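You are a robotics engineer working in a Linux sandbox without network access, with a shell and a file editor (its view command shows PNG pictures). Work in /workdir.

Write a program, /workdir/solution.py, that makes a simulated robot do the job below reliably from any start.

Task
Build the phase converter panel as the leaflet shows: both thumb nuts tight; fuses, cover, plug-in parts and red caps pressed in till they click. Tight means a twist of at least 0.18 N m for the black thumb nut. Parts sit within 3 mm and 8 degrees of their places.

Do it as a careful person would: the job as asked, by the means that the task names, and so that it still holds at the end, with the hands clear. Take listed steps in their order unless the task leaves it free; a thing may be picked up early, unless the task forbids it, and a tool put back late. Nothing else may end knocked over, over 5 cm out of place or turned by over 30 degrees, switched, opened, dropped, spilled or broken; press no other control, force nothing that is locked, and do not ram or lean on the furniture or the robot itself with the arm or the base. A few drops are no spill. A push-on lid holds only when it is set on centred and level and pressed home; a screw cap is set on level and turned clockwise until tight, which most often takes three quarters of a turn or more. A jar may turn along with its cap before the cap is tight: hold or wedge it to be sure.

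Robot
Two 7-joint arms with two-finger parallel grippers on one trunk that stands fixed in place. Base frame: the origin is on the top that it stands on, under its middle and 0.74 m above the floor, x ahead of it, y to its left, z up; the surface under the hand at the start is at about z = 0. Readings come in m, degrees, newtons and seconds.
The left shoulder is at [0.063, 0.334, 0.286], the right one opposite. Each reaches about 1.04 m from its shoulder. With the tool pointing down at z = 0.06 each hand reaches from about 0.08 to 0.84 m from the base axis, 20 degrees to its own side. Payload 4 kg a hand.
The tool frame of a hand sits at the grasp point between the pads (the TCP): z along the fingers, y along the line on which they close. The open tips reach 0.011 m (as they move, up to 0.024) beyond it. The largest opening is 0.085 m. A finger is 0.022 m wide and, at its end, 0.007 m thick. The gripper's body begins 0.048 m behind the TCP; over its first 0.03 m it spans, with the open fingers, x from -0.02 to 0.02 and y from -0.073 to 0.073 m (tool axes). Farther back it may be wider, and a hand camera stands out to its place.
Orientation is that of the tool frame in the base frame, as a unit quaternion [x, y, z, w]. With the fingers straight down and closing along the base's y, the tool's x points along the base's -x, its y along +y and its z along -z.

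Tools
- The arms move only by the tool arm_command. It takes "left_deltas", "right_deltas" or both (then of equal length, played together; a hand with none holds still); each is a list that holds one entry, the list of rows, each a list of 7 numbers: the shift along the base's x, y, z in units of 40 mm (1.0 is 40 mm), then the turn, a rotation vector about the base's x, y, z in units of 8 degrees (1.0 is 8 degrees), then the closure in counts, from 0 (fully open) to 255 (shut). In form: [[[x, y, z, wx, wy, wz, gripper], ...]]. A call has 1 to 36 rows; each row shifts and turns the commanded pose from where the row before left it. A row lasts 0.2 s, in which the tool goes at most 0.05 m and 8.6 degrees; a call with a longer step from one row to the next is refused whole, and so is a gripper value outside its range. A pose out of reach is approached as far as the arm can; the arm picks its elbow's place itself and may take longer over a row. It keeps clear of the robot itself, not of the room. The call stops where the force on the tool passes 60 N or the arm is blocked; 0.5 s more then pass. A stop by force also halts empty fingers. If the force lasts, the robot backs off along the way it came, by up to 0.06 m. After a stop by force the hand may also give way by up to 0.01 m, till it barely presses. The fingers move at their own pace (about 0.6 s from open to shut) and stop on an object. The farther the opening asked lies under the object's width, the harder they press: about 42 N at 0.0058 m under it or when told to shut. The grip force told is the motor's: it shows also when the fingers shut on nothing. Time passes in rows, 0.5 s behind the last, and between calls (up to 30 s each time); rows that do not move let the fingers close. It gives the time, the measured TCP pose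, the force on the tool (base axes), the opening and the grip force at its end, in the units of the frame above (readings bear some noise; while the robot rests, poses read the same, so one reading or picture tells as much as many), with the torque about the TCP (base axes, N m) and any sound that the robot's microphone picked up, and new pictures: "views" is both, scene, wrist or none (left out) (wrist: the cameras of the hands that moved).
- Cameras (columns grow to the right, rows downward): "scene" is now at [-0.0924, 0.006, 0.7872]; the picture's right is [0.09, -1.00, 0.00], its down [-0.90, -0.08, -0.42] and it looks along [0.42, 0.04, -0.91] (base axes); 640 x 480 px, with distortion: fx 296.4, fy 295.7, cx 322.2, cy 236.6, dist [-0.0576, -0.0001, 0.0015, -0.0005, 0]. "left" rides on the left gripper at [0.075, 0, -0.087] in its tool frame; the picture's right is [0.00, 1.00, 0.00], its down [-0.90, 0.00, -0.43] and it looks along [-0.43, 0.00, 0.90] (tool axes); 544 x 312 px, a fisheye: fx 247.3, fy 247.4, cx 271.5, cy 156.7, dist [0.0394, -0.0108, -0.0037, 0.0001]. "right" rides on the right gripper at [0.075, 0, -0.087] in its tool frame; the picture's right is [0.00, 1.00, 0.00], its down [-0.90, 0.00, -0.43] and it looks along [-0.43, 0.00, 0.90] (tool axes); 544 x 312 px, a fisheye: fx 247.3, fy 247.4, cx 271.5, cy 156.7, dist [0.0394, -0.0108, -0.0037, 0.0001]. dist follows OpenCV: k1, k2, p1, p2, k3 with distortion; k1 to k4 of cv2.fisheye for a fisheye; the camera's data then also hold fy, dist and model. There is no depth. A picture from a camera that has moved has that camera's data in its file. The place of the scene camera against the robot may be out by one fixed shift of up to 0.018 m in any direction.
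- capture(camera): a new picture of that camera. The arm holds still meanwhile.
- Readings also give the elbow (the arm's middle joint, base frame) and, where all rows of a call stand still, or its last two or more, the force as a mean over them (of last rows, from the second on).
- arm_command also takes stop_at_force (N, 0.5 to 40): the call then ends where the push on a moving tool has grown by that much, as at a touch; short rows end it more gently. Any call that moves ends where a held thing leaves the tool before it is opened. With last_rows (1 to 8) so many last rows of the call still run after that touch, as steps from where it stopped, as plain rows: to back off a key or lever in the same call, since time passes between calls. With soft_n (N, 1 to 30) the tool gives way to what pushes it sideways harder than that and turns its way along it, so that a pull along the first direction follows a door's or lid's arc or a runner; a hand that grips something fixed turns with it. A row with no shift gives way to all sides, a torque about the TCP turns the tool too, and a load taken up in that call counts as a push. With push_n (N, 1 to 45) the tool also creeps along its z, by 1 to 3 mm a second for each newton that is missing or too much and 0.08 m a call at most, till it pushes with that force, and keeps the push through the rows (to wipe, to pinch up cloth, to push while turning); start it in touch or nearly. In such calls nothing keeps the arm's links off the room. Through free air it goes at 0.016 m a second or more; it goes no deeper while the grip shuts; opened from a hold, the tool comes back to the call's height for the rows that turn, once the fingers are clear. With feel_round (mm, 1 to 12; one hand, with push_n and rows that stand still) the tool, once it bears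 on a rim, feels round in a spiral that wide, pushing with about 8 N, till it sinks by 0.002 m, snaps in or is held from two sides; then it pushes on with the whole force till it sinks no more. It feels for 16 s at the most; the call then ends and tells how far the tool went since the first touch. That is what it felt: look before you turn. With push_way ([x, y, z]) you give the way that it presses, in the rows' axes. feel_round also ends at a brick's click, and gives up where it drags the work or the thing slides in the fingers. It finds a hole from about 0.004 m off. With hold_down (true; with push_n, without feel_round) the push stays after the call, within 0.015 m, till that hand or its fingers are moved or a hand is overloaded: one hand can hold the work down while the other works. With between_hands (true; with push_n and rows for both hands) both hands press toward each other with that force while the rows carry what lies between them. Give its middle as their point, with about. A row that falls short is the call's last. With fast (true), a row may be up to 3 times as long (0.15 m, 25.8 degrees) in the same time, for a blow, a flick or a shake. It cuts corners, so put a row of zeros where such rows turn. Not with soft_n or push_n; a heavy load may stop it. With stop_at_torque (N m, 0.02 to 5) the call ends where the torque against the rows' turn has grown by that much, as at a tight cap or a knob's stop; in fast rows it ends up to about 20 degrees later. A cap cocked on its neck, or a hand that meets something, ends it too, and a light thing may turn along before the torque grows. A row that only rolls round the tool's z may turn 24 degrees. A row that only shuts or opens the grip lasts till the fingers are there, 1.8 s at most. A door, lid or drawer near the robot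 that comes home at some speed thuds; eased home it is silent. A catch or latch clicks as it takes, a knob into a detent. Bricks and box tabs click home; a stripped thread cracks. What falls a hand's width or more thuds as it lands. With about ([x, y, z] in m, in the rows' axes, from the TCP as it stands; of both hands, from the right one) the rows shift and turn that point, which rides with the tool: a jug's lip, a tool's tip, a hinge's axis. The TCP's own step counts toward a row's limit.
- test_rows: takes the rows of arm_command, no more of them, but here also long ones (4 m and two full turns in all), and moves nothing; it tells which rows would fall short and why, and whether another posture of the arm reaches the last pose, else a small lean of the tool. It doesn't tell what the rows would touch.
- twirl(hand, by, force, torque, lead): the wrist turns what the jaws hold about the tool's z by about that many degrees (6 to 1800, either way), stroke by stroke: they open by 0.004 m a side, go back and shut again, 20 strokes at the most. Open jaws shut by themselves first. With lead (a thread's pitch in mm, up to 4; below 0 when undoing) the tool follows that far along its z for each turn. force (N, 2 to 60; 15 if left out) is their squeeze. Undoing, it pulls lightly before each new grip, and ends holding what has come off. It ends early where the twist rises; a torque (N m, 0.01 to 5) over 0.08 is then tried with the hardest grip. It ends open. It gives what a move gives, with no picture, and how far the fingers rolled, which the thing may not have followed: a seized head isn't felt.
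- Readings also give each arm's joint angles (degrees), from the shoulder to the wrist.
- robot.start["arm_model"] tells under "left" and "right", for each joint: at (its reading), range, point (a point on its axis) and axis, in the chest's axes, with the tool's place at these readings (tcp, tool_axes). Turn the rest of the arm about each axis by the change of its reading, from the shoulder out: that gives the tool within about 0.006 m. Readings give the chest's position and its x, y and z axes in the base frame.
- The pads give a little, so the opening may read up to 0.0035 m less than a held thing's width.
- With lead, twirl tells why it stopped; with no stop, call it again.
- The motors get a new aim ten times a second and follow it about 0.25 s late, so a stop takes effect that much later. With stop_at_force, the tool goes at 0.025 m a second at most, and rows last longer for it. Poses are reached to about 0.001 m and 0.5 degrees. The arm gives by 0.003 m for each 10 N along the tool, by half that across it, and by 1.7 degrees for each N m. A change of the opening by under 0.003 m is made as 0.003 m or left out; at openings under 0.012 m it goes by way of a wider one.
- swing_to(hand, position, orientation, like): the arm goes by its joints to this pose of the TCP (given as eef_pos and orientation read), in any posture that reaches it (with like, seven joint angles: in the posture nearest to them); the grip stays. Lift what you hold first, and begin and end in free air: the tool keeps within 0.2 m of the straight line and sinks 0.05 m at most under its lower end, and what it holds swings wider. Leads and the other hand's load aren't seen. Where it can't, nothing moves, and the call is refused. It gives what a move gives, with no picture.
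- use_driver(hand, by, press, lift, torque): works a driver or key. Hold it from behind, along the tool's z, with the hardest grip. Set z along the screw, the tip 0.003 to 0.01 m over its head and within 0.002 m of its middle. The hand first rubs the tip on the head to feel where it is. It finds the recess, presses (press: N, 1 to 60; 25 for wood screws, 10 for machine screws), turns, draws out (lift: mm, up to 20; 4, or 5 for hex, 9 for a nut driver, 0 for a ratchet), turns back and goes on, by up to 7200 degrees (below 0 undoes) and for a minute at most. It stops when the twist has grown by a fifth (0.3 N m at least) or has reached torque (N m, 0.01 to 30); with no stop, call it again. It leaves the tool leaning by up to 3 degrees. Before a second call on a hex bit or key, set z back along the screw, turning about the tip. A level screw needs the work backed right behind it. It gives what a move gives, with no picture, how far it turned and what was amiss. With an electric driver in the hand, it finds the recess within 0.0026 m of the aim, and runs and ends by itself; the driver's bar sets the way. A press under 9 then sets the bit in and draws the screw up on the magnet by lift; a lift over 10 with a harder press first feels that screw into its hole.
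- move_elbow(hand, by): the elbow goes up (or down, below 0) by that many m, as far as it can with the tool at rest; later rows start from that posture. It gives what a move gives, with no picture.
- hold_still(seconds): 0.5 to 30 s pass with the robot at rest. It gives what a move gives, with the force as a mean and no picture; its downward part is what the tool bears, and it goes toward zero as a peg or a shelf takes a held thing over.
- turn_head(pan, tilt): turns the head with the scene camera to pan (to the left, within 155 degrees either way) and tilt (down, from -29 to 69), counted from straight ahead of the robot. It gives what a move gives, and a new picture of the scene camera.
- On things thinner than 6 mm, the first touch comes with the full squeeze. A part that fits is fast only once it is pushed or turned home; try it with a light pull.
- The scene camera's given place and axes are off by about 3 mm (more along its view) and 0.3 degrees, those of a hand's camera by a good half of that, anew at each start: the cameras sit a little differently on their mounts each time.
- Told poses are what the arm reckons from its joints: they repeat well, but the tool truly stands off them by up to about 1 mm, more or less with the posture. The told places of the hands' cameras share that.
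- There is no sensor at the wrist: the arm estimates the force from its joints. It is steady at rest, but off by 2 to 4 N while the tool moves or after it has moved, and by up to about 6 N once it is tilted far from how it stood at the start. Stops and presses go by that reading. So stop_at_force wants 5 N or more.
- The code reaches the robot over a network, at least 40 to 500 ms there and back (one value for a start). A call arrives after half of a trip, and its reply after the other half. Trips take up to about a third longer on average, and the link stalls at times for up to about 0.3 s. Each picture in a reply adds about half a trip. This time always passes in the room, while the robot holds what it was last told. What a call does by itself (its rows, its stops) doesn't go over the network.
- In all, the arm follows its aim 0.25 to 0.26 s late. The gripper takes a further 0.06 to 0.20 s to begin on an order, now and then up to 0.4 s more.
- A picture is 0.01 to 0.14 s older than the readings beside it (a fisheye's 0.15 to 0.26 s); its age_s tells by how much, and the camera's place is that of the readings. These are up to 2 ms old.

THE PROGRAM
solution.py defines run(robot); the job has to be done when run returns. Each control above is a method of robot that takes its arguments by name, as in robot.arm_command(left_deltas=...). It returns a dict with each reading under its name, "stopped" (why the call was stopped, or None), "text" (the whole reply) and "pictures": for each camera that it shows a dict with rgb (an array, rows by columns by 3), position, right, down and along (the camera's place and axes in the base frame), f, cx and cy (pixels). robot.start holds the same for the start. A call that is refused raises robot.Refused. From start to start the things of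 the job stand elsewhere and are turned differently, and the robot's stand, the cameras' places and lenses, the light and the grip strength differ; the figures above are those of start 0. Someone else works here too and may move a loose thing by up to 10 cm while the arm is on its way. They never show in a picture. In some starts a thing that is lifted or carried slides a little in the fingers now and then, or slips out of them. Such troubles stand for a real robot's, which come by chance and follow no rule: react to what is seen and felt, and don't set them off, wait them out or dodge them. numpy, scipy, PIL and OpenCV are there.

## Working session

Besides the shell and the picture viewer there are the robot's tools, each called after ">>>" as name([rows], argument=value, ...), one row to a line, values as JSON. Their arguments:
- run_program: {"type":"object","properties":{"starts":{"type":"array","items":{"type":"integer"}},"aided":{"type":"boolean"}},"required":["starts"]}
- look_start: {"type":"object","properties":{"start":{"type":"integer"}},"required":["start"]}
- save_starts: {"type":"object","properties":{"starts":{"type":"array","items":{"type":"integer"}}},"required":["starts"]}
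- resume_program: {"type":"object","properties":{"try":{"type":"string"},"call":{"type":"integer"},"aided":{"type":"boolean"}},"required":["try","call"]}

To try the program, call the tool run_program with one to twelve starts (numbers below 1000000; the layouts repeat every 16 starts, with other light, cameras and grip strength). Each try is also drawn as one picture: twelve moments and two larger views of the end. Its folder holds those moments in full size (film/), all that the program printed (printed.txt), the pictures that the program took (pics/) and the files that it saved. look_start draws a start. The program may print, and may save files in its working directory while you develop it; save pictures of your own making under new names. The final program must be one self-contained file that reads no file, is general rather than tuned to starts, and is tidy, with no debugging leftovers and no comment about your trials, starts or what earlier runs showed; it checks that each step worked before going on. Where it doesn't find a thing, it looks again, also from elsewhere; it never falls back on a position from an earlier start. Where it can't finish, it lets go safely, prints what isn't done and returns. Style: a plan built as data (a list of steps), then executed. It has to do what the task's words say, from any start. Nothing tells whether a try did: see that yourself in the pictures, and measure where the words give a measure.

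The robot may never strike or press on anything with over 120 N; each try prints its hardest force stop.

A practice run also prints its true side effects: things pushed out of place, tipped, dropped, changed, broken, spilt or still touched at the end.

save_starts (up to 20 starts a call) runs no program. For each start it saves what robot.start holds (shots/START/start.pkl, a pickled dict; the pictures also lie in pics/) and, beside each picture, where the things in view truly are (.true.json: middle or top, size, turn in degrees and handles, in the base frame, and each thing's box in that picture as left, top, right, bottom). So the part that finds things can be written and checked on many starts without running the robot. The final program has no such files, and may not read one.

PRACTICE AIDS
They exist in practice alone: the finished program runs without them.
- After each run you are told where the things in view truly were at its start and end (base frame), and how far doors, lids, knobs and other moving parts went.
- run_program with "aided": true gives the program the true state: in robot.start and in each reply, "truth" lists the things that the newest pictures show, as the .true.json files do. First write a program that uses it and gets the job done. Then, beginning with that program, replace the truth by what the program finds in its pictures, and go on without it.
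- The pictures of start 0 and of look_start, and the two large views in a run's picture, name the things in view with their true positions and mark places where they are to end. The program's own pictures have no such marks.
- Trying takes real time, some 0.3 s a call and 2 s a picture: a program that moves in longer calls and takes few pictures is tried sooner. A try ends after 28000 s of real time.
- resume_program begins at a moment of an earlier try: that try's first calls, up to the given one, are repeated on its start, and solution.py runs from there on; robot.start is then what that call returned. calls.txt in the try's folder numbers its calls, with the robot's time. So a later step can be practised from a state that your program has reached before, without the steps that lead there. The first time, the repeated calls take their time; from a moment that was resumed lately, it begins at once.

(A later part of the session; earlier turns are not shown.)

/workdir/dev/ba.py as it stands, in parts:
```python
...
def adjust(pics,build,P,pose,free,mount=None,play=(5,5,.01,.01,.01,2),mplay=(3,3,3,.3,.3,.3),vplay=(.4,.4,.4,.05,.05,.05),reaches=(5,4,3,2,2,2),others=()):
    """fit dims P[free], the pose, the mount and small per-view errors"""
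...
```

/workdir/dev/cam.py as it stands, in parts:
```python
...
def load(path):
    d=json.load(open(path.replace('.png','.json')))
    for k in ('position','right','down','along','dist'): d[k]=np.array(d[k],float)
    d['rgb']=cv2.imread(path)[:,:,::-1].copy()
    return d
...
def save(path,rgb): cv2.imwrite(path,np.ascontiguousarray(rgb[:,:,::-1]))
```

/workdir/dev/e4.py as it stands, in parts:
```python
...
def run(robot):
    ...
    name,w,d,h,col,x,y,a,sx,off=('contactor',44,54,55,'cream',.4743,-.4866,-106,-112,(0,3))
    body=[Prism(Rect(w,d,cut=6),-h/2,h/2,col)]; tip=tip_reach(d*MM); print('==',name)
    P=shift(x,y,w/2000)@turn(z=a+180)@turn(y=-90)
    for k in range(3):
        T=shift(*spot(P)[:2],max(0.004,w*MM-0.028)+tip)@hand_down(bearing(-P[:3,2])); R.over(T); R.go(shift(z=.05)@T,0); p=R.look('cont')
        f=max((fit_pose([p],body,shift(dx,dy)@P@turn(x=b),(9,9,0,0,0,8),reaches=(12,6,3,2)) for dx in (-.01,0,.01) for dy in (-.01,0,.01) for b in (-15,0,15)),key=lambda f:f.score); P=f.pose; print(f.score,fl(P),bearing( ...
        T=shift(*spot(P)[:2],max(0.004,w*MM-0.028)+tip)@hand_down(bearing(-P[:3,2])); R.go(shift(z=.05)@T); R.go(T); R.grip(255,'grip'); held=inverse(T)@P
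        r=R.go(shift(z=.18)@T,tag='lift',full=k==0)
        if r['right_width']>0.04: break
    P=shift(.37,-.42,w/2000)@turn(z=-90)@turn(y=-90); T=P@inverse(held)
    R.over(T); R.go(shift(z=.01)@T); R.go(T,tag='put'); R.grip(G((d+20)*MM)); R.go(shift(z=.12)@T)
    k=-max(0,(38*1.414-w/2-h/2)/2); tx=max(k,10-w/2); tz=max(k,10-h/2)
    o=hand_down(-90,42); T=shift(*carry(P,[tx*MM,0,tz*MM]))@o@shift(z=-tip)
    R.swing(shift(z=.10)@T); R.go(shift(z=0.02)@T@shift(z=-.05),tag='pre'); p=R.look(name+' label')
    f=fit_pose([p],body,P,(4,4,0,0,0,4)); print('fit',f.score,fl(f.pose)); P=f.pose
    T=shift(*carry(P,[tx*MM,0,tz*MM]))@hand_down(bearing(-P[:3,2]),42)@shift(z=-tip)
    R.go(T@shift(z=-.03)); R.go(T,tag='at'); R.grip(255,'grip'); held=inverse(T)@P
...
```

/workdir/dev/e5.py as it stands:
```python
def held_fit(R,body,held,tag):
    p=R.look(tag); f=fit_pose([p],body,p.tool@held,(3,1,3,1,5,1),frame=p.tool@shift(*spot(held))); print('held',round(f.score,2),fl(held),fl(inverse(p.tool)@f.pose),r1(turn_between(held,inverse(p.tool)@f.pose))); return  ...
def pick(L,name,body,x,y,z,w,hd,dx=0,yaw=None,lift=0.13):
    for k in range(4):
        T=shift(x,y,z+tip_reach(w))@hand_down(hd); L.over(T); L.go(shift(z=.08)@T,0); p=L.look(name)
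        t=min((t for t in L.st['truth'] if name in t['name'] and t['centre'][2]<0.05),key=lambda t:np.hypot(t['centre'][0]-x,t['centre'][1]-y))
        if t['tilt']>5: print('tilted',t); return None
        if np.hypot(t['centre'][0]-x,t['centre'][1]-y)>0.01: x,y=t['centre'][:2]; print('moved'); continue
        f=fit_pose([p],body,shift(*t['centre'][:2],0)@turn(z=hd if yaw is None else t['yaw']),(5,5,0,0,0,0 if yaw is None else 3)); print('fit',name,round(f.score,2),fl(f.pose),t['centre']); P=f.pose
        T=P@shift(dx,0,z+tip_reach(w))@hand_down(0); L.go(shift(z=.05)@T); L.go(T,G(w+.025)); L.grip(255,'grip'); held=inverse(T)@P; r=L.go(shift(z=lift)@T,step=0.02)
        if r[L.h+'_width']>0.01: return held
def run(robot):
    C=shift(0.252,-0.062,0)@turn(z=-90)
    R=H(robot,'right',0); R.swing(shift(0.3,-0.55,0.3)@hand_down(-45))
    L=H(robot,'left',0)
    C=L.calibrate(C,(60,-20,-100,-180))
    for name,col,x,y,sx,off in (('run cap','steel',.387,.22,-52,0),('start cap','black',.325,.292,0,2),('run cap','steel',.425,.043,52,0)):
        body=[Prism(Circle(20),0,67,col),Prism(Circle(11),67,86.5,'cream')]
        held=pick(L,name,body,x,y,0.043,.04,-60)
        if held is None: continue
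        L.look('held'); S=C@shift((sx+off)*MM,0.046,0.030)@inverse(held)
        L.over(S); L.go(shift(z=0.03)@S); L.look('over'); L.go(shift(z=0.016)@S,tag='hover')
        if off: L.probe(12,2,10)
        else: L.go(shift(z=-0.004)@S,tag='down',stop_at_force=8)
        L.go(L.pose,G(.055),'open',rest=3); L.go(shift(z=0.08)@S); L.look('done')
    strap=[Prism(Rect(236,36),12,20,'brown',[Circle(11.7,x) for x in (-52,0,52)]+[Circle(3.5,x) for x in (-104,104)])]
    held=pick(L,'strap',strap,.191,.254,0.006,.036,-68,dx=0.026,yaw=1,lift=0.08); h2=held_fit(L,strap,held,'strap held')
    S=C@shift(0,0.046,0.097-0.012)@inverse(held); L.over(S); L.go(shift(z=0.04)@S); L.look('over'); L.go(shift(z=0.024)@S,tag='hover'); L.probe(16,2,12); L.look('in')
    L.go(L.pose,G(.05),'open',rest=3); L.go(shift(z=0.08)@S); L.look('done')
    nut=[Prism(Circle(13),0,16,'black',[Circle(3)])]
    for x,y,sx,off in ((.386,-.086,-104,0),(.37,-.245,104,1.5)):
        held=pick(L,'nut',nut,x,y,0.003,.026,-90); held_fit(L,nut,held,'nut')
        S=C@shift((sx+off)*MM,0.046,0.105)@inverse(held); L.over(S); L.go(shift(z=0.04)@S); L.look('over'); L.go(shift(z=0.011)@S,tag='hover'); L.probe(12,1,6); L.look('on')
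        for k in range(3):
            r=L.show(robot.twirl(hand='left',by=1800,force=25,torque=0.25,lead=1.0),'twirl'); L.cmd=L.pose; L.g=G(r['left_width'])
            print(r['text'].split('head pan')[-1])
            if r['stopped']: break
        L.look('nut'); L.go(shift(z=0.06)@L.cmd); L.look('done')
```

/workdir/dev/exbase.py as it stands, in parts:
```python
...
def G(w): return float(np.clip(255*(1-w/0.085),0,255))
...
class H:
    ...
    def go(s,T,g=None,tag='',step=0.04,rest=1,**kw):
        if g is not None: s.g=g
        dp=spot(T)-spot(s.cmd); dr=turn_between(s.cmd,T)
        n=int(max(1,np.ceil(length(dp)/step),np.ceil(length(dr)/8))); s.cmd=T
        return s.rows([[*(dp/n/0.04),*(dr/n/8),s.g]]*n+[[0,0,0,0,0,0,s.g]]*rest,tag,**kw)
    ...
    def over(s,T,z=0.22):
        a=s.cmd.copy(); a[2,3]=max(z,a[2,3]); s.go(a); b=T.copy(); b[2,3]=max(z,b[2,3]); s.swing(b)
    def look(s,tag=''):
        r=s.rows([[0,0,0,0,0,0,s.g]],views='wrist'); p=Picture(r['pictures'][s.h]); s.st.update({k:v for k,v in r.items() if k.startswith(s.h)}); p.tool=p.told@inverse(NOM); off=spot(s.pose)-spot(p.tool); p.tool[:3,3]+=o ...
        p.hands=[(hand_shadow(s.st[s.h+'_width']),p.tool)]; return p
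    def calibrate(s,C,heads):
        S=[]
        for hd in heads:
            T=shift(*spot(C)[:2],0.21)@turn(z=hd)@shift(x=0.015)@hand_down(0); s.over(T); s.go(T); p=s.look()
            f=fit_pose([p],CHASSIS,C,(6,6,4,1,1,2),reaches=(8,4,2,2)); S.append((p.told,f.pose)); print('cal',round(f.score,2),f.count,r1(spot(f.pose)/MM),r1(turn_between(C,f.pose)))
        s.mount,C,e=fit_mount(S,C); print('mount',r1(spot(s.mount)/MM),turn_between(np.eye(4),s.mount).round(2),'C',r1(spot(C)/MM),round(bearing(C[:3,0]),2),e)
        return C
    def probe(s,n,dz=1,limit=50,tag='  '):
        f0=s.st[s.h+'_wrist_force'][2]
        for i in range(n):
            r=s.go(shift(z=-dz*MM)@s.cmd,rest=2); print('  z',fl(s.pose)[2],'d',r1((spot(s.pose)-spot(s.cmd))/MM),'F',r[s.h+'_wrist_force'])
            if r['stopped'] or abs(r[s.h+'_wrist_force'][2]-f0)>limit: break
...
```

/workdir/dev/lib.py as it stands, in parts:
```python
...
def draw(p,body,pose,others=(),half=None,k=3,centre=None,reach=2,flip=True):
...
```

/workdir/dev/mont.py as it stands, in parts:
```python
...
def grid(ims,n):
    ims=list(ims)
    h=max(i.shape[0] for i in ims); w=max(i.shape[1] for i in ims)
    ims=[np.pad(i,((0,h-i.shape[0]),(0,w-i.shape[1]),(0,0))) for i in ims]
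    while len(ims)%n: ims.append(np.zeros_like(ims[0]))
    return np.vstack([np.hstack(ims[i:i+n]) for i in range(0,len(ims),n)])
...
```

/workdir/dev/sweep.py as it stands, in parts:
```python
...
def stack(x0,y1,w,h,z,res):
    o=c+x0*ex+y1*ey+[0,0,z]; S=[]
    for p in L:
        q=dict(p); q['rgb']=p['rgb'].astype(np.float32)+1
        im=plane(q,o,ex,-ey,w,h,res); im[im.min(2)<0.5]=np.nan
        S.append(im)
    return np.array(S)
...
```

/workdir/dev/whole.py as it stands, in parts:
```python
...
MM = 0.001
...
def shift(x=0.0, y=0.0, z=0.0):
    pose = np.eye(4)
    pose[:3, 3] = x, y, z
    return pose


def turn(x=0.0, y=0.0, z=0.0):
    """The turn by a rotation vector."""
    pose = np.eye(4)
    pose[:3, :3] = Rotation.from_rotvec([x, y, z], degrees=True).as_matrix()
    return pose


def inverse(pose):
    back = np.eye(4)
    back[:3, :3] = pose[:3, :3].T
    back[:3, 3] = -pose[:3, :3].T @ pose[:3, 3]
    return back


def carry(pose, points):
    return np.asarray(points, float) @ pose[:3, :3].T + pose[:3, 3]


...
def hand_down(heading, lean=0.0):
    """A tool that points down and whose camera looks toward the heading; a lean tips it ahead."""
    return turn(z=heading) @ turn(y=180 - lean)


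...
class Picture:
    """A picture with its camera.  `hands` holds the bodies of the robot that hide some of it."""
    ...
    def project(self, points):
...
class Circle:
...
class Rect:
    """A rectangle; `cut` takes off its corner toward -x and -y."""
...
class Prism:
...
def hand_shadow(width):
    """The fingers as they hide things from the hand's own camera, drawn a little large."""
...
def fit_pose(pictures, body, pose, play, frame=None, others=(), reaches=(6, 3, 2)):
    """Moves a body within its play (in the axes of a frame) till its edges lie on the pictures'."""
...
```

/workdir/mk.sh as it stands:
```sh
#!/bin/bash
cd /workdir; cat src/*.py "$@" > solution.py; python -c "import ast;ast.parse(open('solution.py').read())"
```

```bash
cd /workdir; cut -c1-400 runs/013_start11/printed.txt | sed 's/ None p / /' | head -85; tail -1 runs/013_start11/calls.txt
```

```text
cal 0.87 1420 [253.4, -61.8, -0.5] [-0.0, 0.0, -0.4]
cal 0.84 1496 [251.4, -63.6, -0.3] [-0.1, 0.3, -0.4]
cal 0.77 1427 [249.6, -62.2, -0.6] [0.0, 0.6, -0.4]
cal 0.78 1643 [250.7, -59.8, -0.6] [0.1, 0.2, -0.3]
mount [0.7, -0.5, -0.8] [-0.01  0.2   0.09] C [251.4, -61.6, -0.0] -90.39 1.1392193144478742
fit run cap 0.69 [387.5, 220.1, -0.0] [0.387, 0.22, 0.044]
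grip 63.6 [387.3, 220.0, 65.5] d [-0.2, -0.1, -0.1] [-0.2, -0.0, 0.2] w 0.0396 41.2 F [1.4, 1.4, 0.3] T [-0.11, 0.48, -0.01] {}
hover 75.6 [297.9, -9.3, 111.8] d [0.1, 0.6, 0.2] [-0.2, 0.0, 0.1] w 0.0396 41.6 F [0.9, 0.0, -2.1] T [0.18, 0.43, 0.02] {}
down 77.6 stopped in row 2 (left hand): the force on the tool changed by as much as was asked; the commanded pose now lies on the row's line, as far along as the tool got p [298.0, -10.3, 95.6] d [0.2, -0.4, 4.0] [-0.2, 0.0, 0.1] w 0.0396 42.4 F [0.3, 1.8, 0.5] T [-0.18, 0.3, -0.01] {'stopped in row 2 (left hand)': "the force on the tool changed by as much as was asked; the commanded pose now lies
open 79.5 [298.0, -10.3, 95.6] d [0.0, 0.0, 0.0] [0.0, 0.0, 0.0] w 0.0554 0.1 F [0.5, 1.4, -0.4] T [-0.17, 0.28, 0.0] {}
fit start cap 0.82 [325.3, 292.1, -0.0] [0.325, 0.292, 0.044]
grip 94.9 [325.4, 292.3, 65.8] d [0.1, 0.2, 0.2] [0.2, 0.1, -0.1] w 0.04 41.6 F [1.3, 0.1, -1.1] T [0.05, 0.26, -0.03] {}
hover 107.2 [297.2, -63.3, 110.7] d [-0.2, 0.6, -0.9] [-0.1, 0.1, -0.0] w 0.04 41.7 F [1.8, 0.8, -1.6] T [0.04, 0.53, 0.06] {}
  z 109.3 d [-0.2, -0.2, -0.3] F [2.2, 0.3, -1.6]
  z 107.3 d [-0.0, -0.3, -0.3] F [1.8, 0.4, -1.9]
  z 106.6 d [0.3, 0.1, 1.0] F [2.3, 2.0, -0.2]
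  z 104.6 d [0.5, 0.9, 1.0] F [2.2, 4.4, 1.7]
  z 100.5 d [0.6, 1.2, -1.1] F [2.6, 3.7, -0.8]
  z 98.7 d [0.7, 1.4, -0.9] F [2.3, 3.2, -0.7]
  z 97.1 d [0.9, 1.3, -0.5] F [2.2, 3.7, -0.1]
  z 96.1 d [0.4, 1.3, 0.5] F [1.7, 3.8, 1.0]
  z 96.0 d [0.4, 1.5, 2.4] F [0.9, 3.7, 4.5]
  z 96.0 d [0.4, 1.4, 4.4] F [0.4, 6.1, 9.0]
open 124.2 [297.8, -62.6, 96.1] d [0.0, -0.1, 0.1] [0.0, 0.0, 0.0] w 0.0547 0.0 F [0.8, -0.2, -1.0] T [0.14, 0.38, 0.0] {}
fit run cap 0.66 [425.4, 42.7, -0.0] [0.425, 0.043, 0.044]
grip 138.1 [425.5, 42.6, 65.7] d [0.1, -0.1, 0.1] [-0.0, 0.0, 0.2] w 0.04 41.5 F [1.1, 0.4, -1.2] T [0.1, 0.44, -0.05] {}
!! 140.1 stopped in row 6 (left hand): the held thing left the tool; the commanded pose is now the measured one None [425.2, 42.5, 172.9] 0.0
fit run cap 0.64 [425.8, 42.7, -0.0] [0.426, 0.042, 0.044]
grip 150.3 [425.9, 43.2, 65.5] d [0.1, 0.5, -0.1] [-0.2, -0.1, 0.3] w 0.0396 42.0 F [0.9, -0.6, -1.8] T [0.16, 0.27, 0.02] {}
hover 162.1 [297.4, -113.6, 111.3] d [0.3, 0.3, -0.3] [-0.0, -0.0, 0.1] w 0.0396 41.4 F [1.7, 0.4, -1.9] T [-0.2, 0.36, 0.12] {}
down 164.1 [297.6, -114.3, 95.2] d [0.5, -0.4, 3.6] [-0.1, -0.1, 0.1] w 0.0396 41.7 F [1.5, 1.9, 5.0] T [-0.09, 0.37, 0.19] {}
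open 165.7 [297.7, -114.5, 94.7] d [0.1, -0.2, -0.5] [0.0, 0.0, 0.0] w 0.0554 0.1 F [2.8, 0.1, -1.7] T [-0.09, 0.48, 0.12] {}
fit strap 0.6 [190.7, 253.5, 0.0] [0.191, 0.254, 0.016]
grip 182.4 [201.2, 228.4, 133.1] d [0.8, -1.0, 104.0] [-0.1, 0.3, -0.1] w 0.0 33.5 F [0.0, 0.2, -1.8] T [-0.08, 0.24, 0.06] {}
fit strap 0.61 [190.8, 253.4, 0.0] [0.191, 0.254, 0.016]
grip 201.5 [200.5, 228.6, 135.0] d [-0.1, -0.7, 105.9] [-0.0, 0.2, 0.2] w 0.0 33.9 F [1.7, 0.7, -1.1] T [-0.04, 0.42, -0.06] {}
fit strap 0.6 [190.8, 253.0, 0.0] [0.191, 0.254, 0.016]
grip 217.5 [201.0, 228.6, 134.1] d [0.4, -0.3, 105.0] [-0.1, 0.1, 0.0] w 0.0 33.6 F [0.7, 0.6, -1.3] T [-0.09, 0.46, -0.08] {}
fit strap 0.61 [190.8, 253.5, 0.0] [0.191, 0.254, 0.016]
grip 236.9 [200.7, 229.2, 134.7] d [0.1, -0.2, 105.6] [0.1, 0.3, 0.0] w 0.0 33.1 F [0.7, 2.3, -1.8] T [-0.18, 0.26, -0.12] {}
Traceback (most recent call last):
  File "solution.py", line 574, in run
    held=pick(L,'strap',strap,.191,.254,0.006,.036,-68,dx=0.026,yaw=1,lift=0.08); h2=held_fit(L,strap,held,'strap held')
                                                                                     ~~~~~~~~^^^^^^^^^^^^^^^^^^^^^^^^^^^
  File "solution.py", line 549, in held_fit
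    p=R.look(tag); f=fit_pose([p],body,p.tool@held,(3,1,3,1,5,1),frame=p.tool@shift(*spot(held))); print('held',round(f.score,2),fl(held),fl(inverse(p.tool)@f.pose),r1(turn_between(held,inverse(p.tool)@f.pose))); return inverse(p.tool)@f.pose
                                       ~~~~~~^~~~~
ValueError: matmul: Input operand 1 does not have enough dimensions (has 0, gufunc core with signature (n?,k),(k,m?)->(n?,m?) requires 1)
121 240.4 s arm_command
```

```bash
cd /workdir; awk '$2>164 && $2<172' runs/013_start11/calls.txt | tr '\n' ';'; python - <<'E'
s=open('dev/e5.py').read()
a=s.index("    C=shift(0.252"); b=s.index("    strap=[")
s=s[:a]+'''    C=shift(0.2514,-0.0616,0)@turn(z=-90.39)
    L=H(robot,'left',0); L.over(shift(0.3,0.62,0.3)@hand_down(45))
    L=H(robot,'right',0); C=L.calibrate(C,(-60,20,100,180))
'''+s[b:]
s=s.replace("hand='left'","hand='right'").replace("r['left_width']","r['right_width']").replace(".036,-68,dx=0.026,yaw=1,",".036,112,dx=-0.026,yaw=1,").replace("turn(z=hd if yaw is None else t['yaw'])","turn(z=hd if yaw is None else t['yaw']+180)").replace("0.097-0.012)@inverse","0.097-0.012)@turn(z=180)@inverse").replace(".026,-90)",".026,0)").replace("0.046,0.105)@inverse","0.046,0.105)@turn(z=180)@inverse")
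s+='''    cap=[Prism(Circle(14.7),0,17,'red')]
    for x,y,sx,off in ((.3,.145,-52,0),(.405,.312,0,1.5),(.424,.419,52,0)):
        if x>.4 and L.h=='right': L.over(shift(0.3,-0.55,0.3)@hand_down(-45)); st=L.st; L=H(robot,'left',0); L.st=st; L.cmd=L.pose; L.mount=shift(.0007,-.0005,-.0008)@turn(-.01,.2,.09)
        hd=90 if L.h=='right' else -90
        held=pick(L,'red',cap,x,y,0.003,.03,hd); held_fit(L,cap,held,'cap')
        S=C@shift((sx+off)*MM,0.046,0.105)@turn(z=hd+90)@inverse(held); L.over(S); L.go(shift(z=0.04)@S); L.look('over'); L.go(shift(z=0.016)@S,tag='hover'); L.probe(20,2,40); L.look('on')
        L.go(L.pose,G(.045),'open',rest=3); L.go(shift(z=0.08)@S); L.look('done')
'''
open('dev/e6.py','w').write(s)
E
./mk.sh dev/models0.py dev/exbase.py dev/e6.py
```

```text
85 164.1 s arm_command;86 165.7 s arm_command;87 167.4 s arm_command;88 168.5 s arm_command;89 170.2 s arm_command;
```

>>> resume_program(try="013_start11", call=88, aided=true)

```text
start 11: the program ran to its end; ended at 1019 s after 234 calls; force stops 0; side effects: none; picture: runs/014_start11/film.png
truly, at the start (base frame, m): panel chassis middle [0.252, -0.062, 0.056], turned -90.0 degrees; run capacitor middle [0.387, 0.22, 0.044], turned 4.0 degrees; start capacitor middle [0.325, 0.292, 0.044], turned -110.0 degrees; run capacitor middle [0.425, 0.043, 0.044], turned -8.0 degrees; brown clamp strap middle [0.191, 0.254, 0.016], turned -68.0 degrees; red terminal cap middle [0.424, 0.419, 0.009], turned -81.0 degrees; red terminal cap middle [0.405, 0.312, 0.009], turned 109.0 degrees; red terminal cap middle [0.3, 0.145, 0.009], turned -126.0 degrees; black thumb nut middle [0.37, -0.245, 0.008], turned -81.0 degrees; black thumb nut middle [0.386, -0.086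, 0.008], turned 109.0 degrees; white contactor middle [0.555, -0.429, 0.022], turned 50.0 degrees; blue start relay middle [0.3, -0.451, 0.017], turned -91.0 degrees; green terminal block middle [0.306, -0.265, 0.01], turned -128.0 degrees; cartridge fuse middle [0.481, -0.351, 0.007], turned -100.0 degrees; cartridge fuse middle [0.403, -0.309, 0.007], turned 42.0 degrees; cartridge fuse middle [0.3, -0.351, 0.007], turned -34.0 degrees
truly, at the end (base frame, m): panel chassis middle [0.251, -0.062, 0.056], turned -90.0 degrees; run capacitor middle [0.298, -0.01, 0.074], turned -26.0 degrees; start capacitor middle [0.297, -0.063, 0.074], turned -140.0 degrees; run capacitor middle [0.297, -0.115, 0.074], turned -46.0 degrees; brown clamp strap middle [0.297, -0.062, 0.1], turned -90.0 degrees; red terminal cap middle [0.297, -0.115, 0.114], turned -85.0 degrees; red terminal cap middle [0.297, -0.063, 0.114], turned 110.0 degrees; red terminal cap middle [0.298, -0.01, 0.114], turned -126.0 degrees; black thumb nut middle [0.296, -0.166, 0.112], turned -46.0 degrees; black thumb nut middle [0.298, 0.042, 0.112], turned 168.0 degrees; white contactor middle [0.555, -0.429, 0.022], turned 50.0 degrees; blue start relay middle [0.3, -0.451, 0.017], turned -91.0 degrees; green terminal block middle [0.306, -0.265, 0.01], turned -128.0 degrees; cartridge fuse middle [0.481, -0.351, 0.007], turned -100.0 degrees; cartridge fuse middle [0.403, -0.309, 0.007], turned 42.0 degrees; cartridge fuse middle [0.3, -0.351, 0.007], turned -34.0 degrees
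.7, 3.8, 7.9]
  z 139.7 d [0.2, -0.6, 4.0] F [0.7, 3.4, 7.2]
  z 139.4 d [0.5, -0.6, 5.7] F [-0.8, 3.3, 10.9]
  z 136.1 d [0.5, -0.1, 4.4] F [-0.4, 4.1, 8.2]
  z 136.0 d [0.4, -0.2, 6.3] F [0.1, 5.0, 11.8]
  z 135.9 d [0.5, -0.3, 8.2] F [-0.3, 6.2, 15.7]
  z 135.8 d [0.5, -0.3, 10.1] F [-1.0, 7.4, 19.6]
  z 135.8 d [0.7, -0.3, 12.1] F [-1.5, 8.4, 23.4]
  z 134.4 d [1.1, -0.3, 12.7] F [-1.9, 8.8, 26.4]
  z 130.6 d [1.2, -0.0, 10.9] F [-2.1, 8.1, 20.9]
!! 941.4 None snap [297.4, -63.7, 129.3] 0.0295
  z 129.3 d [1.2, -0.3, 11.6] F [-2.6, 8.8, 23.4]
  z 128.9 d [1.2, -0.3, 13.2] F [-3.0, 9.6, 26.8]
  z 127.9 d [1.3, -0.9, 14.2] F [-3.2, 9.4, 27.4]
  z 127.8 d [1.3, -0.9, 16.1] F [-3.8, 9.2, 31.4]
  z 127.8 d [1.3, -0.9, 18.1] F [-4.4, 10.3, 35.4]
  z 127.8 d [1.3, -0.9, 20.1] F [-5.0, 11.3, 39.3]
open 951.8 None p [297.7, -64.3, 127.5] d [0.2, 0.0, -0.3] [0.0, 0.0, 0.0] w 0.0457 0.0 F [0.0, 2.0, -2.2] T [-0.21, 0.18, -0.08] {}
fit red 0.92 [423.4, 418.9, -0.0] [0.424, 0.419, 0.009]
grip 968.6 None p [423.2, 418.7, 26.7] d [-0.2, -0.2, -0.0] [-0.1, -0.1, 0.2] w 0.0292 42.2 F [1.0, 1.3, -1.1] T [-0.04, 0.34, -0.07] {}
held 0.89 [0.0, 0.0, 26.7] [-0.5, 0.1, 26.7] [0.5, -0.6, 0.0]
hover 983.0 None p [296.0, -114.1, 147.6] d [0.1, -0.2, -0.1] [-0.0, -0.2, -0.0] w 0.0292 41.9 F [0.8, 2.2, -1.3] T [-0.16, 0.23, -0.06] {}
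  z 146.1 d [0.2, -0.1, 0.4] F [1.2, 2.2, -1.0]
  z 144.0 d [0.2, -0.0, 0.3] F [1.1, 2.2, -0.8]
  z 141.9 d [0.3, -0.1, 0.2] F [1.0, 2.4, -1.4]
  z 139.7 d [0.4, -0.4, -0.0] F [1.4, 1.0, -1.0]
  z 137.6 d [0.4, -0.1, -0.1] F [0.5, 1.5, -1.3]
  z 135.5 d [0.3, -0.3, -0.2] F [0.7, 1.9, -1.0]
  z 133.5 d [0.3, -0.2, -0.2] F [0.0, 2.0, -1.5]
  z 133.4 d [0.2, -0.5, 1.7] F [0.4, 2.5, 2.3]
  z 133.4 d [0.4, -0.5, 3.7] F [-0.6, 2.1, 3.9]
  z 133.3 d [0.4, -0.7, 5.6] F [-0.2, 2.6, 7.1]
  z 133.3 d [0.5, -1.2, 7.6] F [-0.4, 3.3, 10.5]
  z 133.2 d [0.6, -1.5, 9.5] F [-1.0, 4.5, 14.0]
  z 133.1 d [0.8, -1.6, 11.4] F [-1.6, 4.3, 17.1]
  z 133.0 d [1.0, -1.7, 13.3] F [-2.2, 7.2, 21.4]
!! 1005.9 None snap [297.1, -115.4, 132.0] 0.0292
  z 132.0 d [1.2, -1.5, 14.3] F [-2.6, 8.1, 23.4]
  z 131.6 d [1.3, -1.6, 15.9] F [-3.0, 8.8, 26.1]
  z 129.8 d [1.2, -1.9, 16.1] F [-1.9, 7.9, 26.4]
  z 128.1 d [1.5, -2.0, 16.4] F [-2.6, 7.1, 26.8]
  z 127.9 d [1.5, -2.1, 18.2] F [-2.9, 8.0, 29.1]
  z 127.9 d [1.5, -2.1, 20.2] F [-3.4, 9.1, 33.1]
open 1016.2 None p [297.5, -115.5, 127.8] d [0.1, 0.5, -0.1] [0.1, 0.1, -0.2] w 0.0446 0.0 F [-0.2, 0.8, -2.7] T [0.11, 0.12, -0.12] {}
```

```bash
cd /workdir; cut -c1-330 runs/014_start11/printed.txt | sed 's/ None p / /' | head -130; tail -1 runs/014_start11/calls.txt
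```

```text
cal 0.64 1400 [249.8, -61.3, -1.3] [0.3, 0.2, 0.0]
cal 0.75 1546 [249.8, -61.7, -1.6] [0.0, 0.0, 0.1]
cal 0.67 1467 [250.8, -62.2, -0.8] [-0.4, -0.2, 0.1]
cal 0.65 1636 [250.4, -61.6, -2.0] [0.1, 0.2, 0.1]
mount [0.0, 0.2, -1.3] [-0.15  0.02  0.03] C [250.2, -61.6, -0.0] -90.31 0.9374550962324794
fit strap 0.62 [188.7, 253.9, 0.0] [0.191, 0.254, 0.016]
grip 237.7 [198.8, 229.3, 28.9] d [0.3, -0.5, -0.2] [0.1, -0.1, -0.0] w 0.036 41.5 F [0.8, -0.8, -0.9] T [0.09, -0.06, 0.02] {}
!! 239.3 stopped in row 5 (right hand): the held thing left the tool; the commanded pose is now the measured one None [198.2, 229.4, 110.1] 0.0
fit strap 0.63 [189.9, 249.9, 0.0] [0.192, 0.25, 0.016]
grip 249.9 [199.3, 225.6, 29.1] d [0.1, -0.1, -0.0] [-0.0, -0.0, 0.1] w 0.036 41.6 F [-0.6, 0.1, -3.4] T [-0.2, -0.23, -0.01] {}
held 0.82 [-26.0, 0.0, 29.1] [-25.4, 0.3, 28.4] [-0.0, 0.2, 0.3]
hover 262.3 [295.7, -88.2, 137.7] d [-0.4, -0.3, -0.4] [-0.0, -0.2, 0.2] w 0.036 41.8 F [-0.6, -0.6, 0.0] T [0.07, -0.13, -0.08] {}
  z 136.3 d [0.1, 0.1, 0.2] F [-0.2, -0.2, 0.7]
  z 134.0 d [0.1, 0.1, -0.1] F [0.5, 1.1, 0.1]
  z 132.4 d [0.1, 0.2, 0.3] F [-0.1, 1.1, -1.3]
  z 130.1 d [0.3, 0.2, -0.0] F [1.0, 1.0, -0.8]
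  z 128.0 d [0.2, 0.1, -0.1] F [-0.1, 0.6, -0.8]
  z 126.1 d [0.2, -0.2, -0.0] F [-0.8, -0.3, 1.4]
  z 123.9 d [-0.1, 0.1, -0.2] F [-0.4, 0.6, -0.4]
  z 122.4 d [0.2, 0.2, 0.3] F [-0.4, 0.4, -1.7]
  z 120.0 d [0.2, 0.4, -0.1] F [-1.7, 1.1, -2.7]
  z 118.4 d [0.2, -0.0, 0.3] F [-0.7, -0.4, -3.3]
  z 116.0 d [0.3, 0.1, -0.1] F [-0.7, 1.0, -1.8]
  z 114.1 d [0.0, 0.1, -0.0] F [0.0, 1.3, -0.7]
  z 113.5 d [0.3, 0.4, 1.4] F [-1.0, 0.9, 3.7]
  z 113.5 d [0.4, 0.3, 3.4] F [-1.0, 1.1, 6.6]
  z 113.4 d [0.4, 0.3, 5.3] F [-1.9, -2.3, 11.9]
  z 113.4 d [0.4, 0.3, 7.3] F [-0.8, -2.5, 16.2]
open 289.5 [296.4, -87.6, 113.3] d [-0.2, -0.1, -0.1] [0.0, 0.0, 0.0] w 0.0497 0.0 F [-0.5, 2.1, -0.6] T [-0.38, -0.3, -0.16] {}
fit nut 0.75 [385.5, -85.2, 0.0] [0.386, -0.086, 0.008]
grip 316.6 [385.3, -85.6, 26.8] d [-0.2, -0.4, -0.2] [0.1, 0.1, -0.2] w 0.0248 41.6 F [-0.2, 0.2, 0.6] T [-0.07, 0.08, -0.07] {}
held 0.76 [0.0, 0.0, 27.0] [-6.1, 0.4, 31.8] [0.1, -9.2, -0.0]
hover 341.8 [296.8, 41.5, 142.7] d [0.0, -0.6, -0.3] [-0.0, -0.2, -0.1] w 0.0248 41.3 F [-1.6, 0.3, -0.1] T [-0.04, -0.15, 0.02] {}
  z 141.9 d [-0.2, -0.4, -0.1] F [0.5, -0.2, -0.7]
  z 141.0 d [0.1, -0.3, -0.0] F [1.5, -1.3, -1.7]
  z 139.7 d [-0.2, -0.2, -0.3] F [-0.5, -1.1, -0.6]
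  z 139.2 d [0.2, -0.2, 0.2] F [-0.5, 0.1, -0.2]
  z 136.6 d [0.0, -0.1, -1.4] F [-0.3, 0.8, -2.4]
  z 136.8 d [0.0, -0.2, -0.2] F [0.0, -0.2, -2.4]
  z 136.6 d [0.2, 0.1, 0.6] F [0.3, 0.3, 0.4]
  z 136.6 d [0.1, 0.0, 1.6] F [-0.2, -0.5, 3.1]
  z 136.6 d [0.1, 0.1, 2.6] F [-0.4, -1.0, 5.0]
  z 136.6 d [0.2, 0.1, 3.6] F [-0.8, -1.4, 7.0]
twirl 421.3 [295.9, 42.4, 134.9] d [-0.9, 0.3, 1.9] [0.2, 0.3, -70.1] w 0.0382 0.0 F [-0.1, 1.2, 0.4] T [-0.14, -0.23, -0.11] {'fingers rolled': 790.0, 'strokes': 5}
, tilt: [-8.7, 60.9]
fingers rolled: 790.0
strokes: 5
twirl 482.6 [296.2, 42.9, 133.4] d [0.3, 0.5, -1.5] [-0.4, -0.4, -0.1] w 0.0374 0.2 F [0.9, 1.0, -1.1] T [-0.13, 0.17, -0.18] {'fingers rolled': 720.0, 'strokes': 5}
, tilt: [-8.7, 60.9]
fingers rolled: 720.0
strokes: 5
twirl 550.4 the twist at the wrist rose to the torque asked for p [297.2, 42.5, 131.1] d [1.0, -0.4, -2.3] [-0.7, 0.8, 103.6] w 0.0374 0.0 F [-1.6, 0.6, -1.4] T [-0.04, -0.37, -0.3] {'fingers rolled': 655.0, 'strokes': 6}
, tilt: [-8.7, 60.9]
fingers rolled: 655.0
strokes: 6
stopped: the twist at the wrist rose to the torque asked for
fit nut 0.73 [369.4, -244.5, 0.0] [0.37, -0.245, 0.008]
grip 577.3 [369.9, -244.6, 27.1] d [0.5, -0.1, 0.1] [0.2, 0.1, 0.2] w 0.0256 42.1 F [0.0, 0.6, 0.3] T [-0.06, -0.1, -0.15] {}
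held 0.73 [0.0, 0.0, 27.0] [-5.2, 0.4, 31.8] [0.2, -9.3, -0.0]
hover 602.0 [295.5, -168.1, 143.4] d [-0.1, -0.7, 0.4] [-0.0, -0.0, -0.1] w 0.0256 42.0 F [0.0, 0.3, -1.3] T [-0.12, -0.01, -0.3] {}
  z 142.4 d [0.1, -0.4, 0.4] F [-0.9, 0.1, -1.7]
  z 141.3 d [0.2, -0.2, 0.3] F [-0.1, 0.2, -1.2]
  z 140.3 d [0.1, -0.4, 0.3] F [1.2, -0.6, -0.2]
  z 139.3 d [0.2, -0.5, 0.3] F [1.7, -0.4, 0.4]
  z 139.2 d [0.5, -0.3, 1.2] F [1.4, 0.0, 2.1]
  z 139.2 d [0.5, -0.3, 2.2] F [0.6, -0.6, 5.5]
twirl 678.5 [296.2, -166.0, 134.3] d [0.6, 1.4, -2.7] [0.8, 0.2, -120.3] w 0.0385 0.0 F [-1.0, 1.3, -2.4] T [-0.31, -0.15, -0.2] {'fingers rolled': 840.0, 'strokes': 6}
, tilt: [-8.7, 60.9]
fingers rolled: 840.0
strokes: 6
twirl 739.6 [295.7, -165.7, 132.9] d [-0.5, 0.3, -1.4] [-0.7, -0.0, -0.1] w 0.0374 0.0 F [1.6, -0.8, -0.3] T [-0.02, -0.04, -0.14] {'fingers rolled': 720.0, 'strokes': 5}
, tilt: [-8.7, 60.9]
fingers rolled: 720.0
strokes: 5
twirl 807.4 the twist at the wrist rose to the torque asked for p [295.7, -165.8, 130.3] d [0.0, -0.1, -2.6] [-1.3, 0.5, 119.6] w 0.0374 0.1 F [-1.8, -0.6, -0.1] T [0.11, -0.41, -0.16] {'fingers rolled': 655.0, 'strokes': 6}
, tilt: [-8.7, 60.9]
fingers rolled: 655.0
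strokes: 6
stopped: the twist at the wrist rose to the torque asked for
fit red 0.9 [298.2, 144.9, -0.0] [0.3, 0.145, 0.009]
grip 825.5 [298.1, 144.7, 27.0] d [-0.1, -0.2, 0.3] [-0.1, -0.1, -0.1] w 0.0292 41.6 F [0.0, 0.0, -0.6] T [-0.14, -0.19, -0.23] {}
held 0.79 [0.0, 0.0, 26.7] [-0.3, 0.5, 27.9] [0.3, 2.5, -0.0]
hover 837.1 [296.5, -10.1, 147.8] d [-0.0, -0.2, 0.1] [-0.0, -0.2, 0.2] w 0.0292 41.8 F [-0.3, -1.0, -0.4] T [0.12, -0.05, -0.27] {}
  z 146.0 d [0.2, -0.2, 0.3] F [-1.1, -1.7, -0.2]
  z 143.9 d [0.2, -0.2, 0.2] F [-1.4, -1.9, -0.5]
  z 141.8 d [0.2, -0.2, 0.1] F [-1.1, -1.1, 0.7]
  z 141.4 d [0.2, -0.1, 1.7] F [-1.8, -1.8, 2.5]
  z 141.2 d [-0.1, 0.2, 3.5] F [-1.9, -2.1, 6.5]
  z 135.9 d [0.1, 0.1, 0.2] F [0.8, 1.0, -1.6]
  z 134.3 d [-0.0, -0.1, 0.6] F [1.4, 0.9, -0.9]
  z 134.1 d [0.1, 0.1, 2.4] F [1.0, 0.6, 2.6]
  z 134.0 d [0.2, 0.3, 4.3] F [0.0, -0.6, 7.0]
  z 133.4 d [0.4, 0.7, 5.7] F [-0.6, -1.4, 10.9]
  z 133.3 d [0.6, 0.7, 7.6] F [-0.9, -1.2, 15.3]
!! 855.1 None snap [296.9, -9.2, 132.8] 0.0292
  z 132.8 d [0.4, 0.7, 9.1] F [-1.1, -1.9, 19.1]
  z 132.7 d [0.4, 0.9, 11.0] F [-1.6, -2.2, 23.3]
  z 132.7 d [0.4, 0.9, 13.0] F [-2.2, -3.4, 27.3]
  z 131.2 d [0.4, 1.0, 13.5] F [-3.1, -5.4, 31.1]
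  z 130.8 d [0.4, 1.1, 15.1] F [-3.5, -6.3, 33.2]
  z 129.5 d [0.2, 1.1, 15.8] F [-5.0, -6.5, 35.1]
  z 128.7 d [0.5, 1.2, 17.0] F [-4.1, -7.1, 36.6]
  z 127.4 d [0.3, 1.6, 17.7] F [-3.9, -8.0, 38.9]
  z 127.4 d [0.4, 1.6, 19.7] F [-4.1, -7.3, 42.0]
open 870.2 [296.8, -8.3, 127.3] d [-0.1, 0.0, -0.1] [-0.1, -0.1, 0.2] w 0.0446 0.1 F [0.8, -1.5, -0.9] T [0.15, -0.01, -0.11] {}
fit red 0.94 [404.9, 311.8, -0.0] [0.405, 0.312, 0.009]
grip 905.8 [404.8, 312.0, 27.3] d [-0.1, 0.2, 0.6] [-0.0, 0.2, 0.2] w 0.0295 41.9 F [1.0, 2.4, -0.8] T [-0.33, 0.26, -0.02] {}
held 0.85 [0.0, 0.0, 26.7] [-0.9, 0.1, 26.9] [0.2, -0.2, -0.0]
hover 918.9 [296.1, -63.5, 148.2] d [-0.1, -0.1, 0.5] [0.0, 0.2, -0.0] w 0.0295 41.1 F [1.1, 2.0, -1.5] T [-0.22, 0.47, 0.01] {}
  z 146.1 d [0.1, -0.4, 0.4] F [0.3, 2.6, -0.7]
  z 143.5 d [-0.0, -0.4, -0.2] F [0.4, 1.8, -0.8]
  z 142.3 d [-0.0, -0.4, 0.6] F [0.1, 2.4, 1.0]
  z 141.9 d [0.1, -0.4, 2.2] F [0.1, 2.7, 3.0]
  z 141.9 d [0.4, -0.5, 4.2] F [-0.7, 3.8, 7.9]
  z 139.7 d [0.2, -0.6, 4.0] F [0.7, 3.4, 7.2]
  z 139.4 d [0.5, -0.6, 5.7] F [-0.8, 3.3, 10.9]
  z 136.1 d [0.5, -0.1, 4.4] F [-0.4, 4.1, 8.2]
  z 136.0 d [0.4, -0.2, 6.3] F [0.1, 5.0, 11.8]
  z 135.9 d [0.5, -0.3, 8.2] F [-0.3, 6.2, 15.7]
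  z 135.8 d [0.5, -0.3, 10.1] F [-1.0, 7.4, 19.6]
  z 135.8 d [0.7, -0.3, 12.1] F [-1.5, 8.4, 23.4]
  z 134.4 d [1.1, -0.3, 12.7] F [-1.9, 8.8, 26.4]
  z 130.6 d [1.2, -0.0, 10.9] F [-2.1, 8.1, 20.9]
!! 941.4 None snap [297.4, -63.7, 129.3] 0.0295
  z 129.3 d [1.2, -0.3, 11.6] F [-2.6, 8.8, 23.4]
  z 128.9 d [1.2, -0.3, 13.2] F [-3.0, 9.6, 26.8]
  z 127.9 d [1.3, -0.9, 14.2] F [-3.2, 9.4, 27.4]
  z 127.8 d [1.3, -0.9, 16.1] F [-3.8, 9.2, 31.4]
  z 127.8 d [1.3, -0.9, 18.1] F [-4.4, 10.3, 35.4]
  z 127.8 d [1.3, -0.9, 20.1] F [-5.0, 11.3, 39.3]
322 1019.1 s arm_command
```

```bash
cd /workdir
cd dev; python - <<'E'
from lib import *
L=pickle.load(open('../runs/014_start11/right.pkl','rb')); print([(i,l[4]) for i,l in enumerate(L)])
ims=[l[0]['rgb'][::-1,::-1] for l in L[5:]]
ims=[(255*(i/255.)**0.7).astype(np.uint8)[:,62:482] for i in ims]
save('../pics/a.png',grid([ims[i] for i in (1,2,3,4,5,6,7,8,9,10,16,17,18,19,20,21)],4))
E
```

```text
[(0, ''), (1, ''), (2, ''), (3, ''), (4, 'strap'), (5, 'strap'), (6, 'strap held'), (7, 'over'), (8, 'in'), (9, 'done'), (10, 'nut'), (11, 'nut'), (12, 'over'), (13, 'on'), (14, 'nut'), (15, 'done'), (16, 'nut'), (17, 'nut'), (18, 'over'), (19, 'on'), (20, 'nut'), (21, 'done'), (22, 'red'), (23, 'cap'), (24, 'over'), (25, 'on'), (26, 'done')]
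```

View /workdir/pics/a.png

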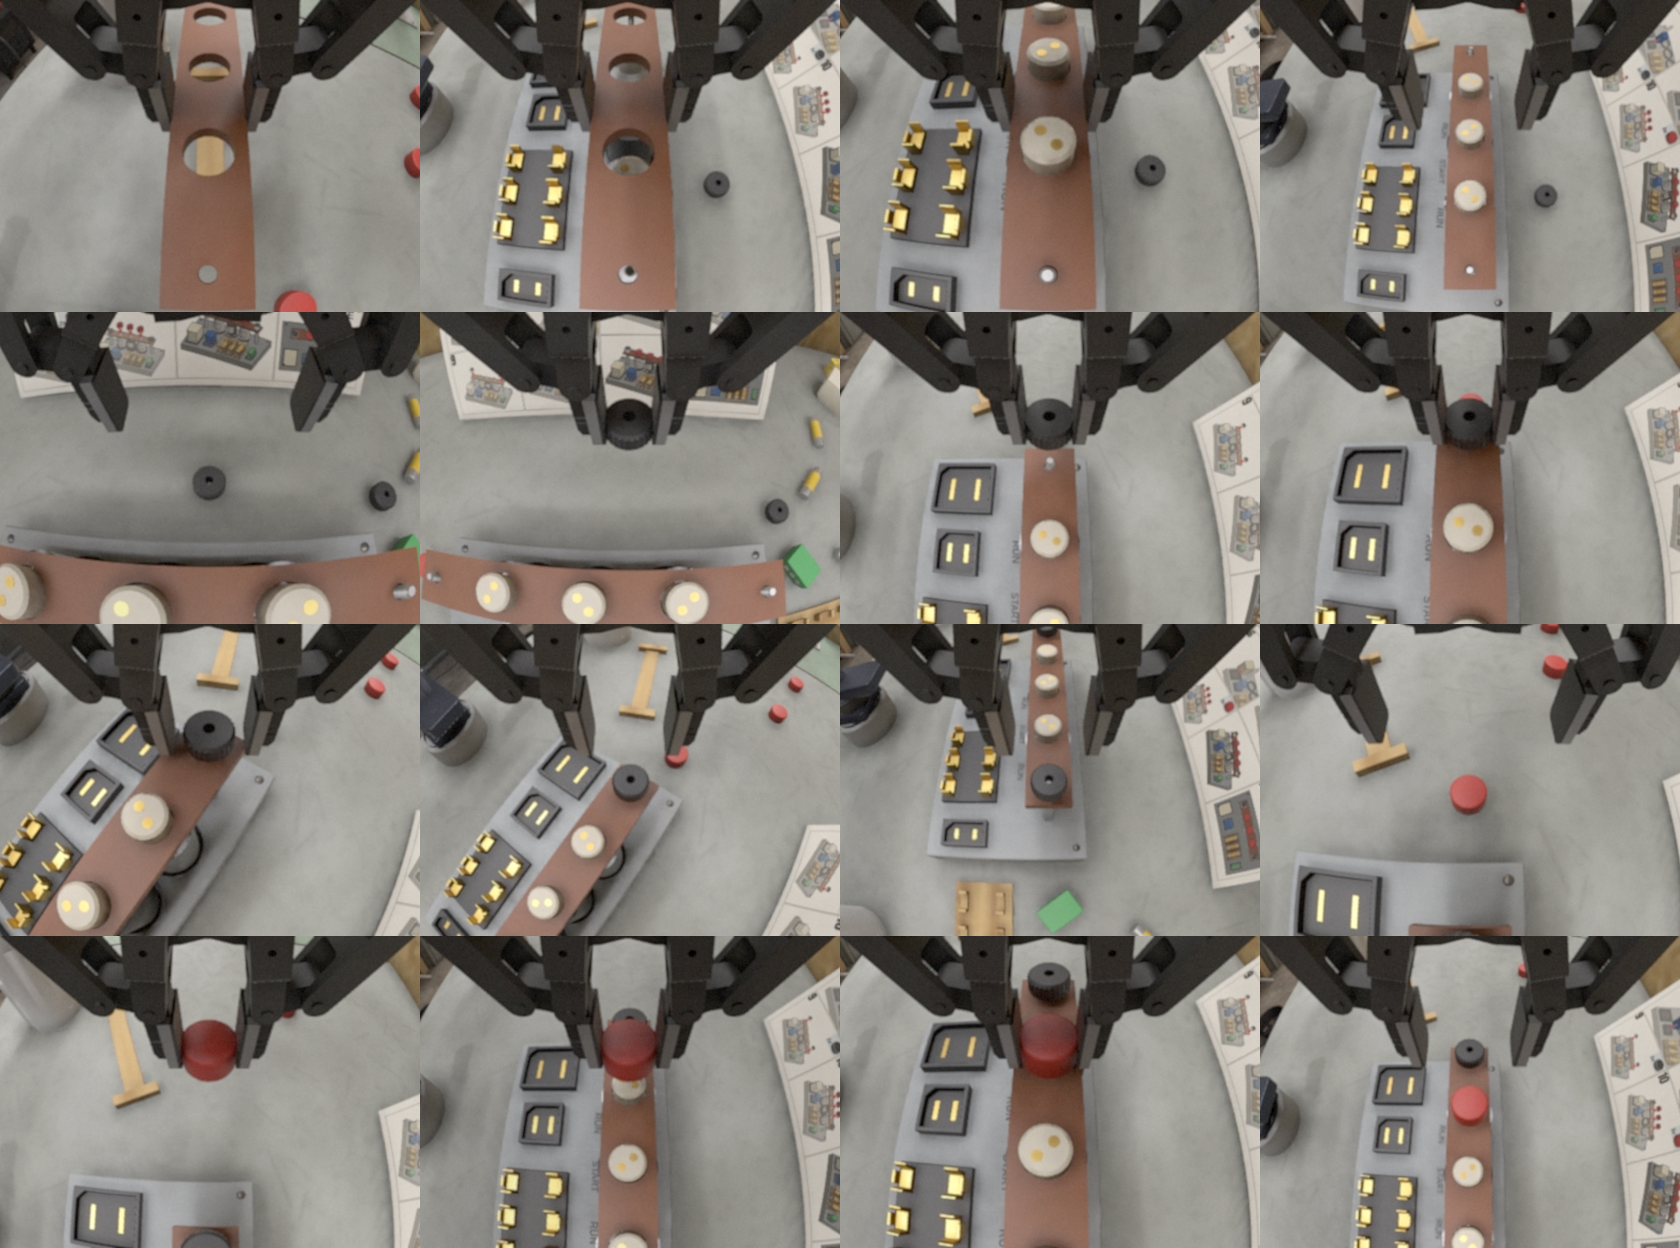

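```bash
cd /workdir/dev; cat >> lib.py <<'E'
def logged(f):
    out=[]
    for d,tool,cp,w,tag in pickle.load(open(f,'rb')):
        p=Picture(d); p.tool=tool; p.told=p.pose=cp; p.hands=[(hand_shadow(w),tool)]; p.tag=tag; p.width=w; out.append(p)
    return out
def flat(p,pose,w,h,res=0.15):
    """the plane z=0 of a pose, x right, y up"""
    u,v=np.meshgrid(np.arange(-w/2,w/2,res),np.arange(h/2,-h/2,-res)); X=carry(pose,np.stack([u,v,0*u],-1)*MM); m=p.project(X).astype(np.float32)
    im=cv2.remap(p.rgb,m[...,0],m[...,1],cv2.INTER_CUBIC).clip(0,255); im=(255*(im/255)**0.7).astype(np.uint8)
    for x in range(-int(w//10)*5,int(w/2)+1,5):
        for y in range(-int(h//10)*5,int(h/2)+1,5): cv2.circle(im,(int((x+w/2)/res),int((h/2-y)/res)),2 if x%10==0 and y%10==0 else 1,(255,0,255) if x or y else (0,255,255),-1)
    return im
E
python - <<'E'
from ba import *
L=logged('../runs/014_start11/right.pkl'); A=logged('../runs/011_start8/right.pkl'); B=logged('../runs/012_start8/right.pkl')
nut=lambda P:[Prism(Circle(P['r']),P['lo'],P['h'],'black',[Circle(P['hole'])]),Prism(Circle(7),0,P['lo'],'black')]
ps=[L[10],L[11],L[12],L[7],L[8],L[9]]
P,pose,m=adjust([L[i] for i in (10,7,8,9)],nut,dict(r=13,lo=4,h=16,hole=3),shift(.3855,-.0852,0),['r','lo','h'],mplay=(.1,)*3+(.01,)*3)
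ims=[draw(L[i],nut(P),pose,half=35,k=5) for i in (10,7,8)]
ims.append(cv2.resize((255*(L[14].rgb[::-1,::-1]/255)**.5).astype(np.uint8)[70:150,232:312],(350,350),interpolation=cv2.INTER_CUBIC))
for p,w,d,h,c in ((A[2],20,40,28,'green'),(A[10],34,34,46,'blue'),([b for b in B if b.tag=='turned'][0],44,54,55,'cream')):
    body=[Prism(Rect(w,d,cut=6),-h/2,h/2,c)]
    f=fit_pose([p],body,shift(.37,-.42,h/2000+.08)@turn(z=90),(3,3,3,2,2,2)); print(f.score)
    ims.append(flat(p,f.pose@shift(z=h/2000),60,60,.17))
save('../pics/a.png',grid(ims,4))
E
```

```text
n 198 rms 0.328 pose [385.  -85.3  -0. ] 0.0 mount [-0. -0. -0.] [ 0. -0. -0.]
{'r': 13.45, 'lo': 4.57, 'h': 14.94}
sd [0.13 1.34 1.26]
view sd [0.01 0.07 0.01] [0.004 0.001 0.001]
0.9740794385524033
0.9145454018083847
0.8953101681473807
```

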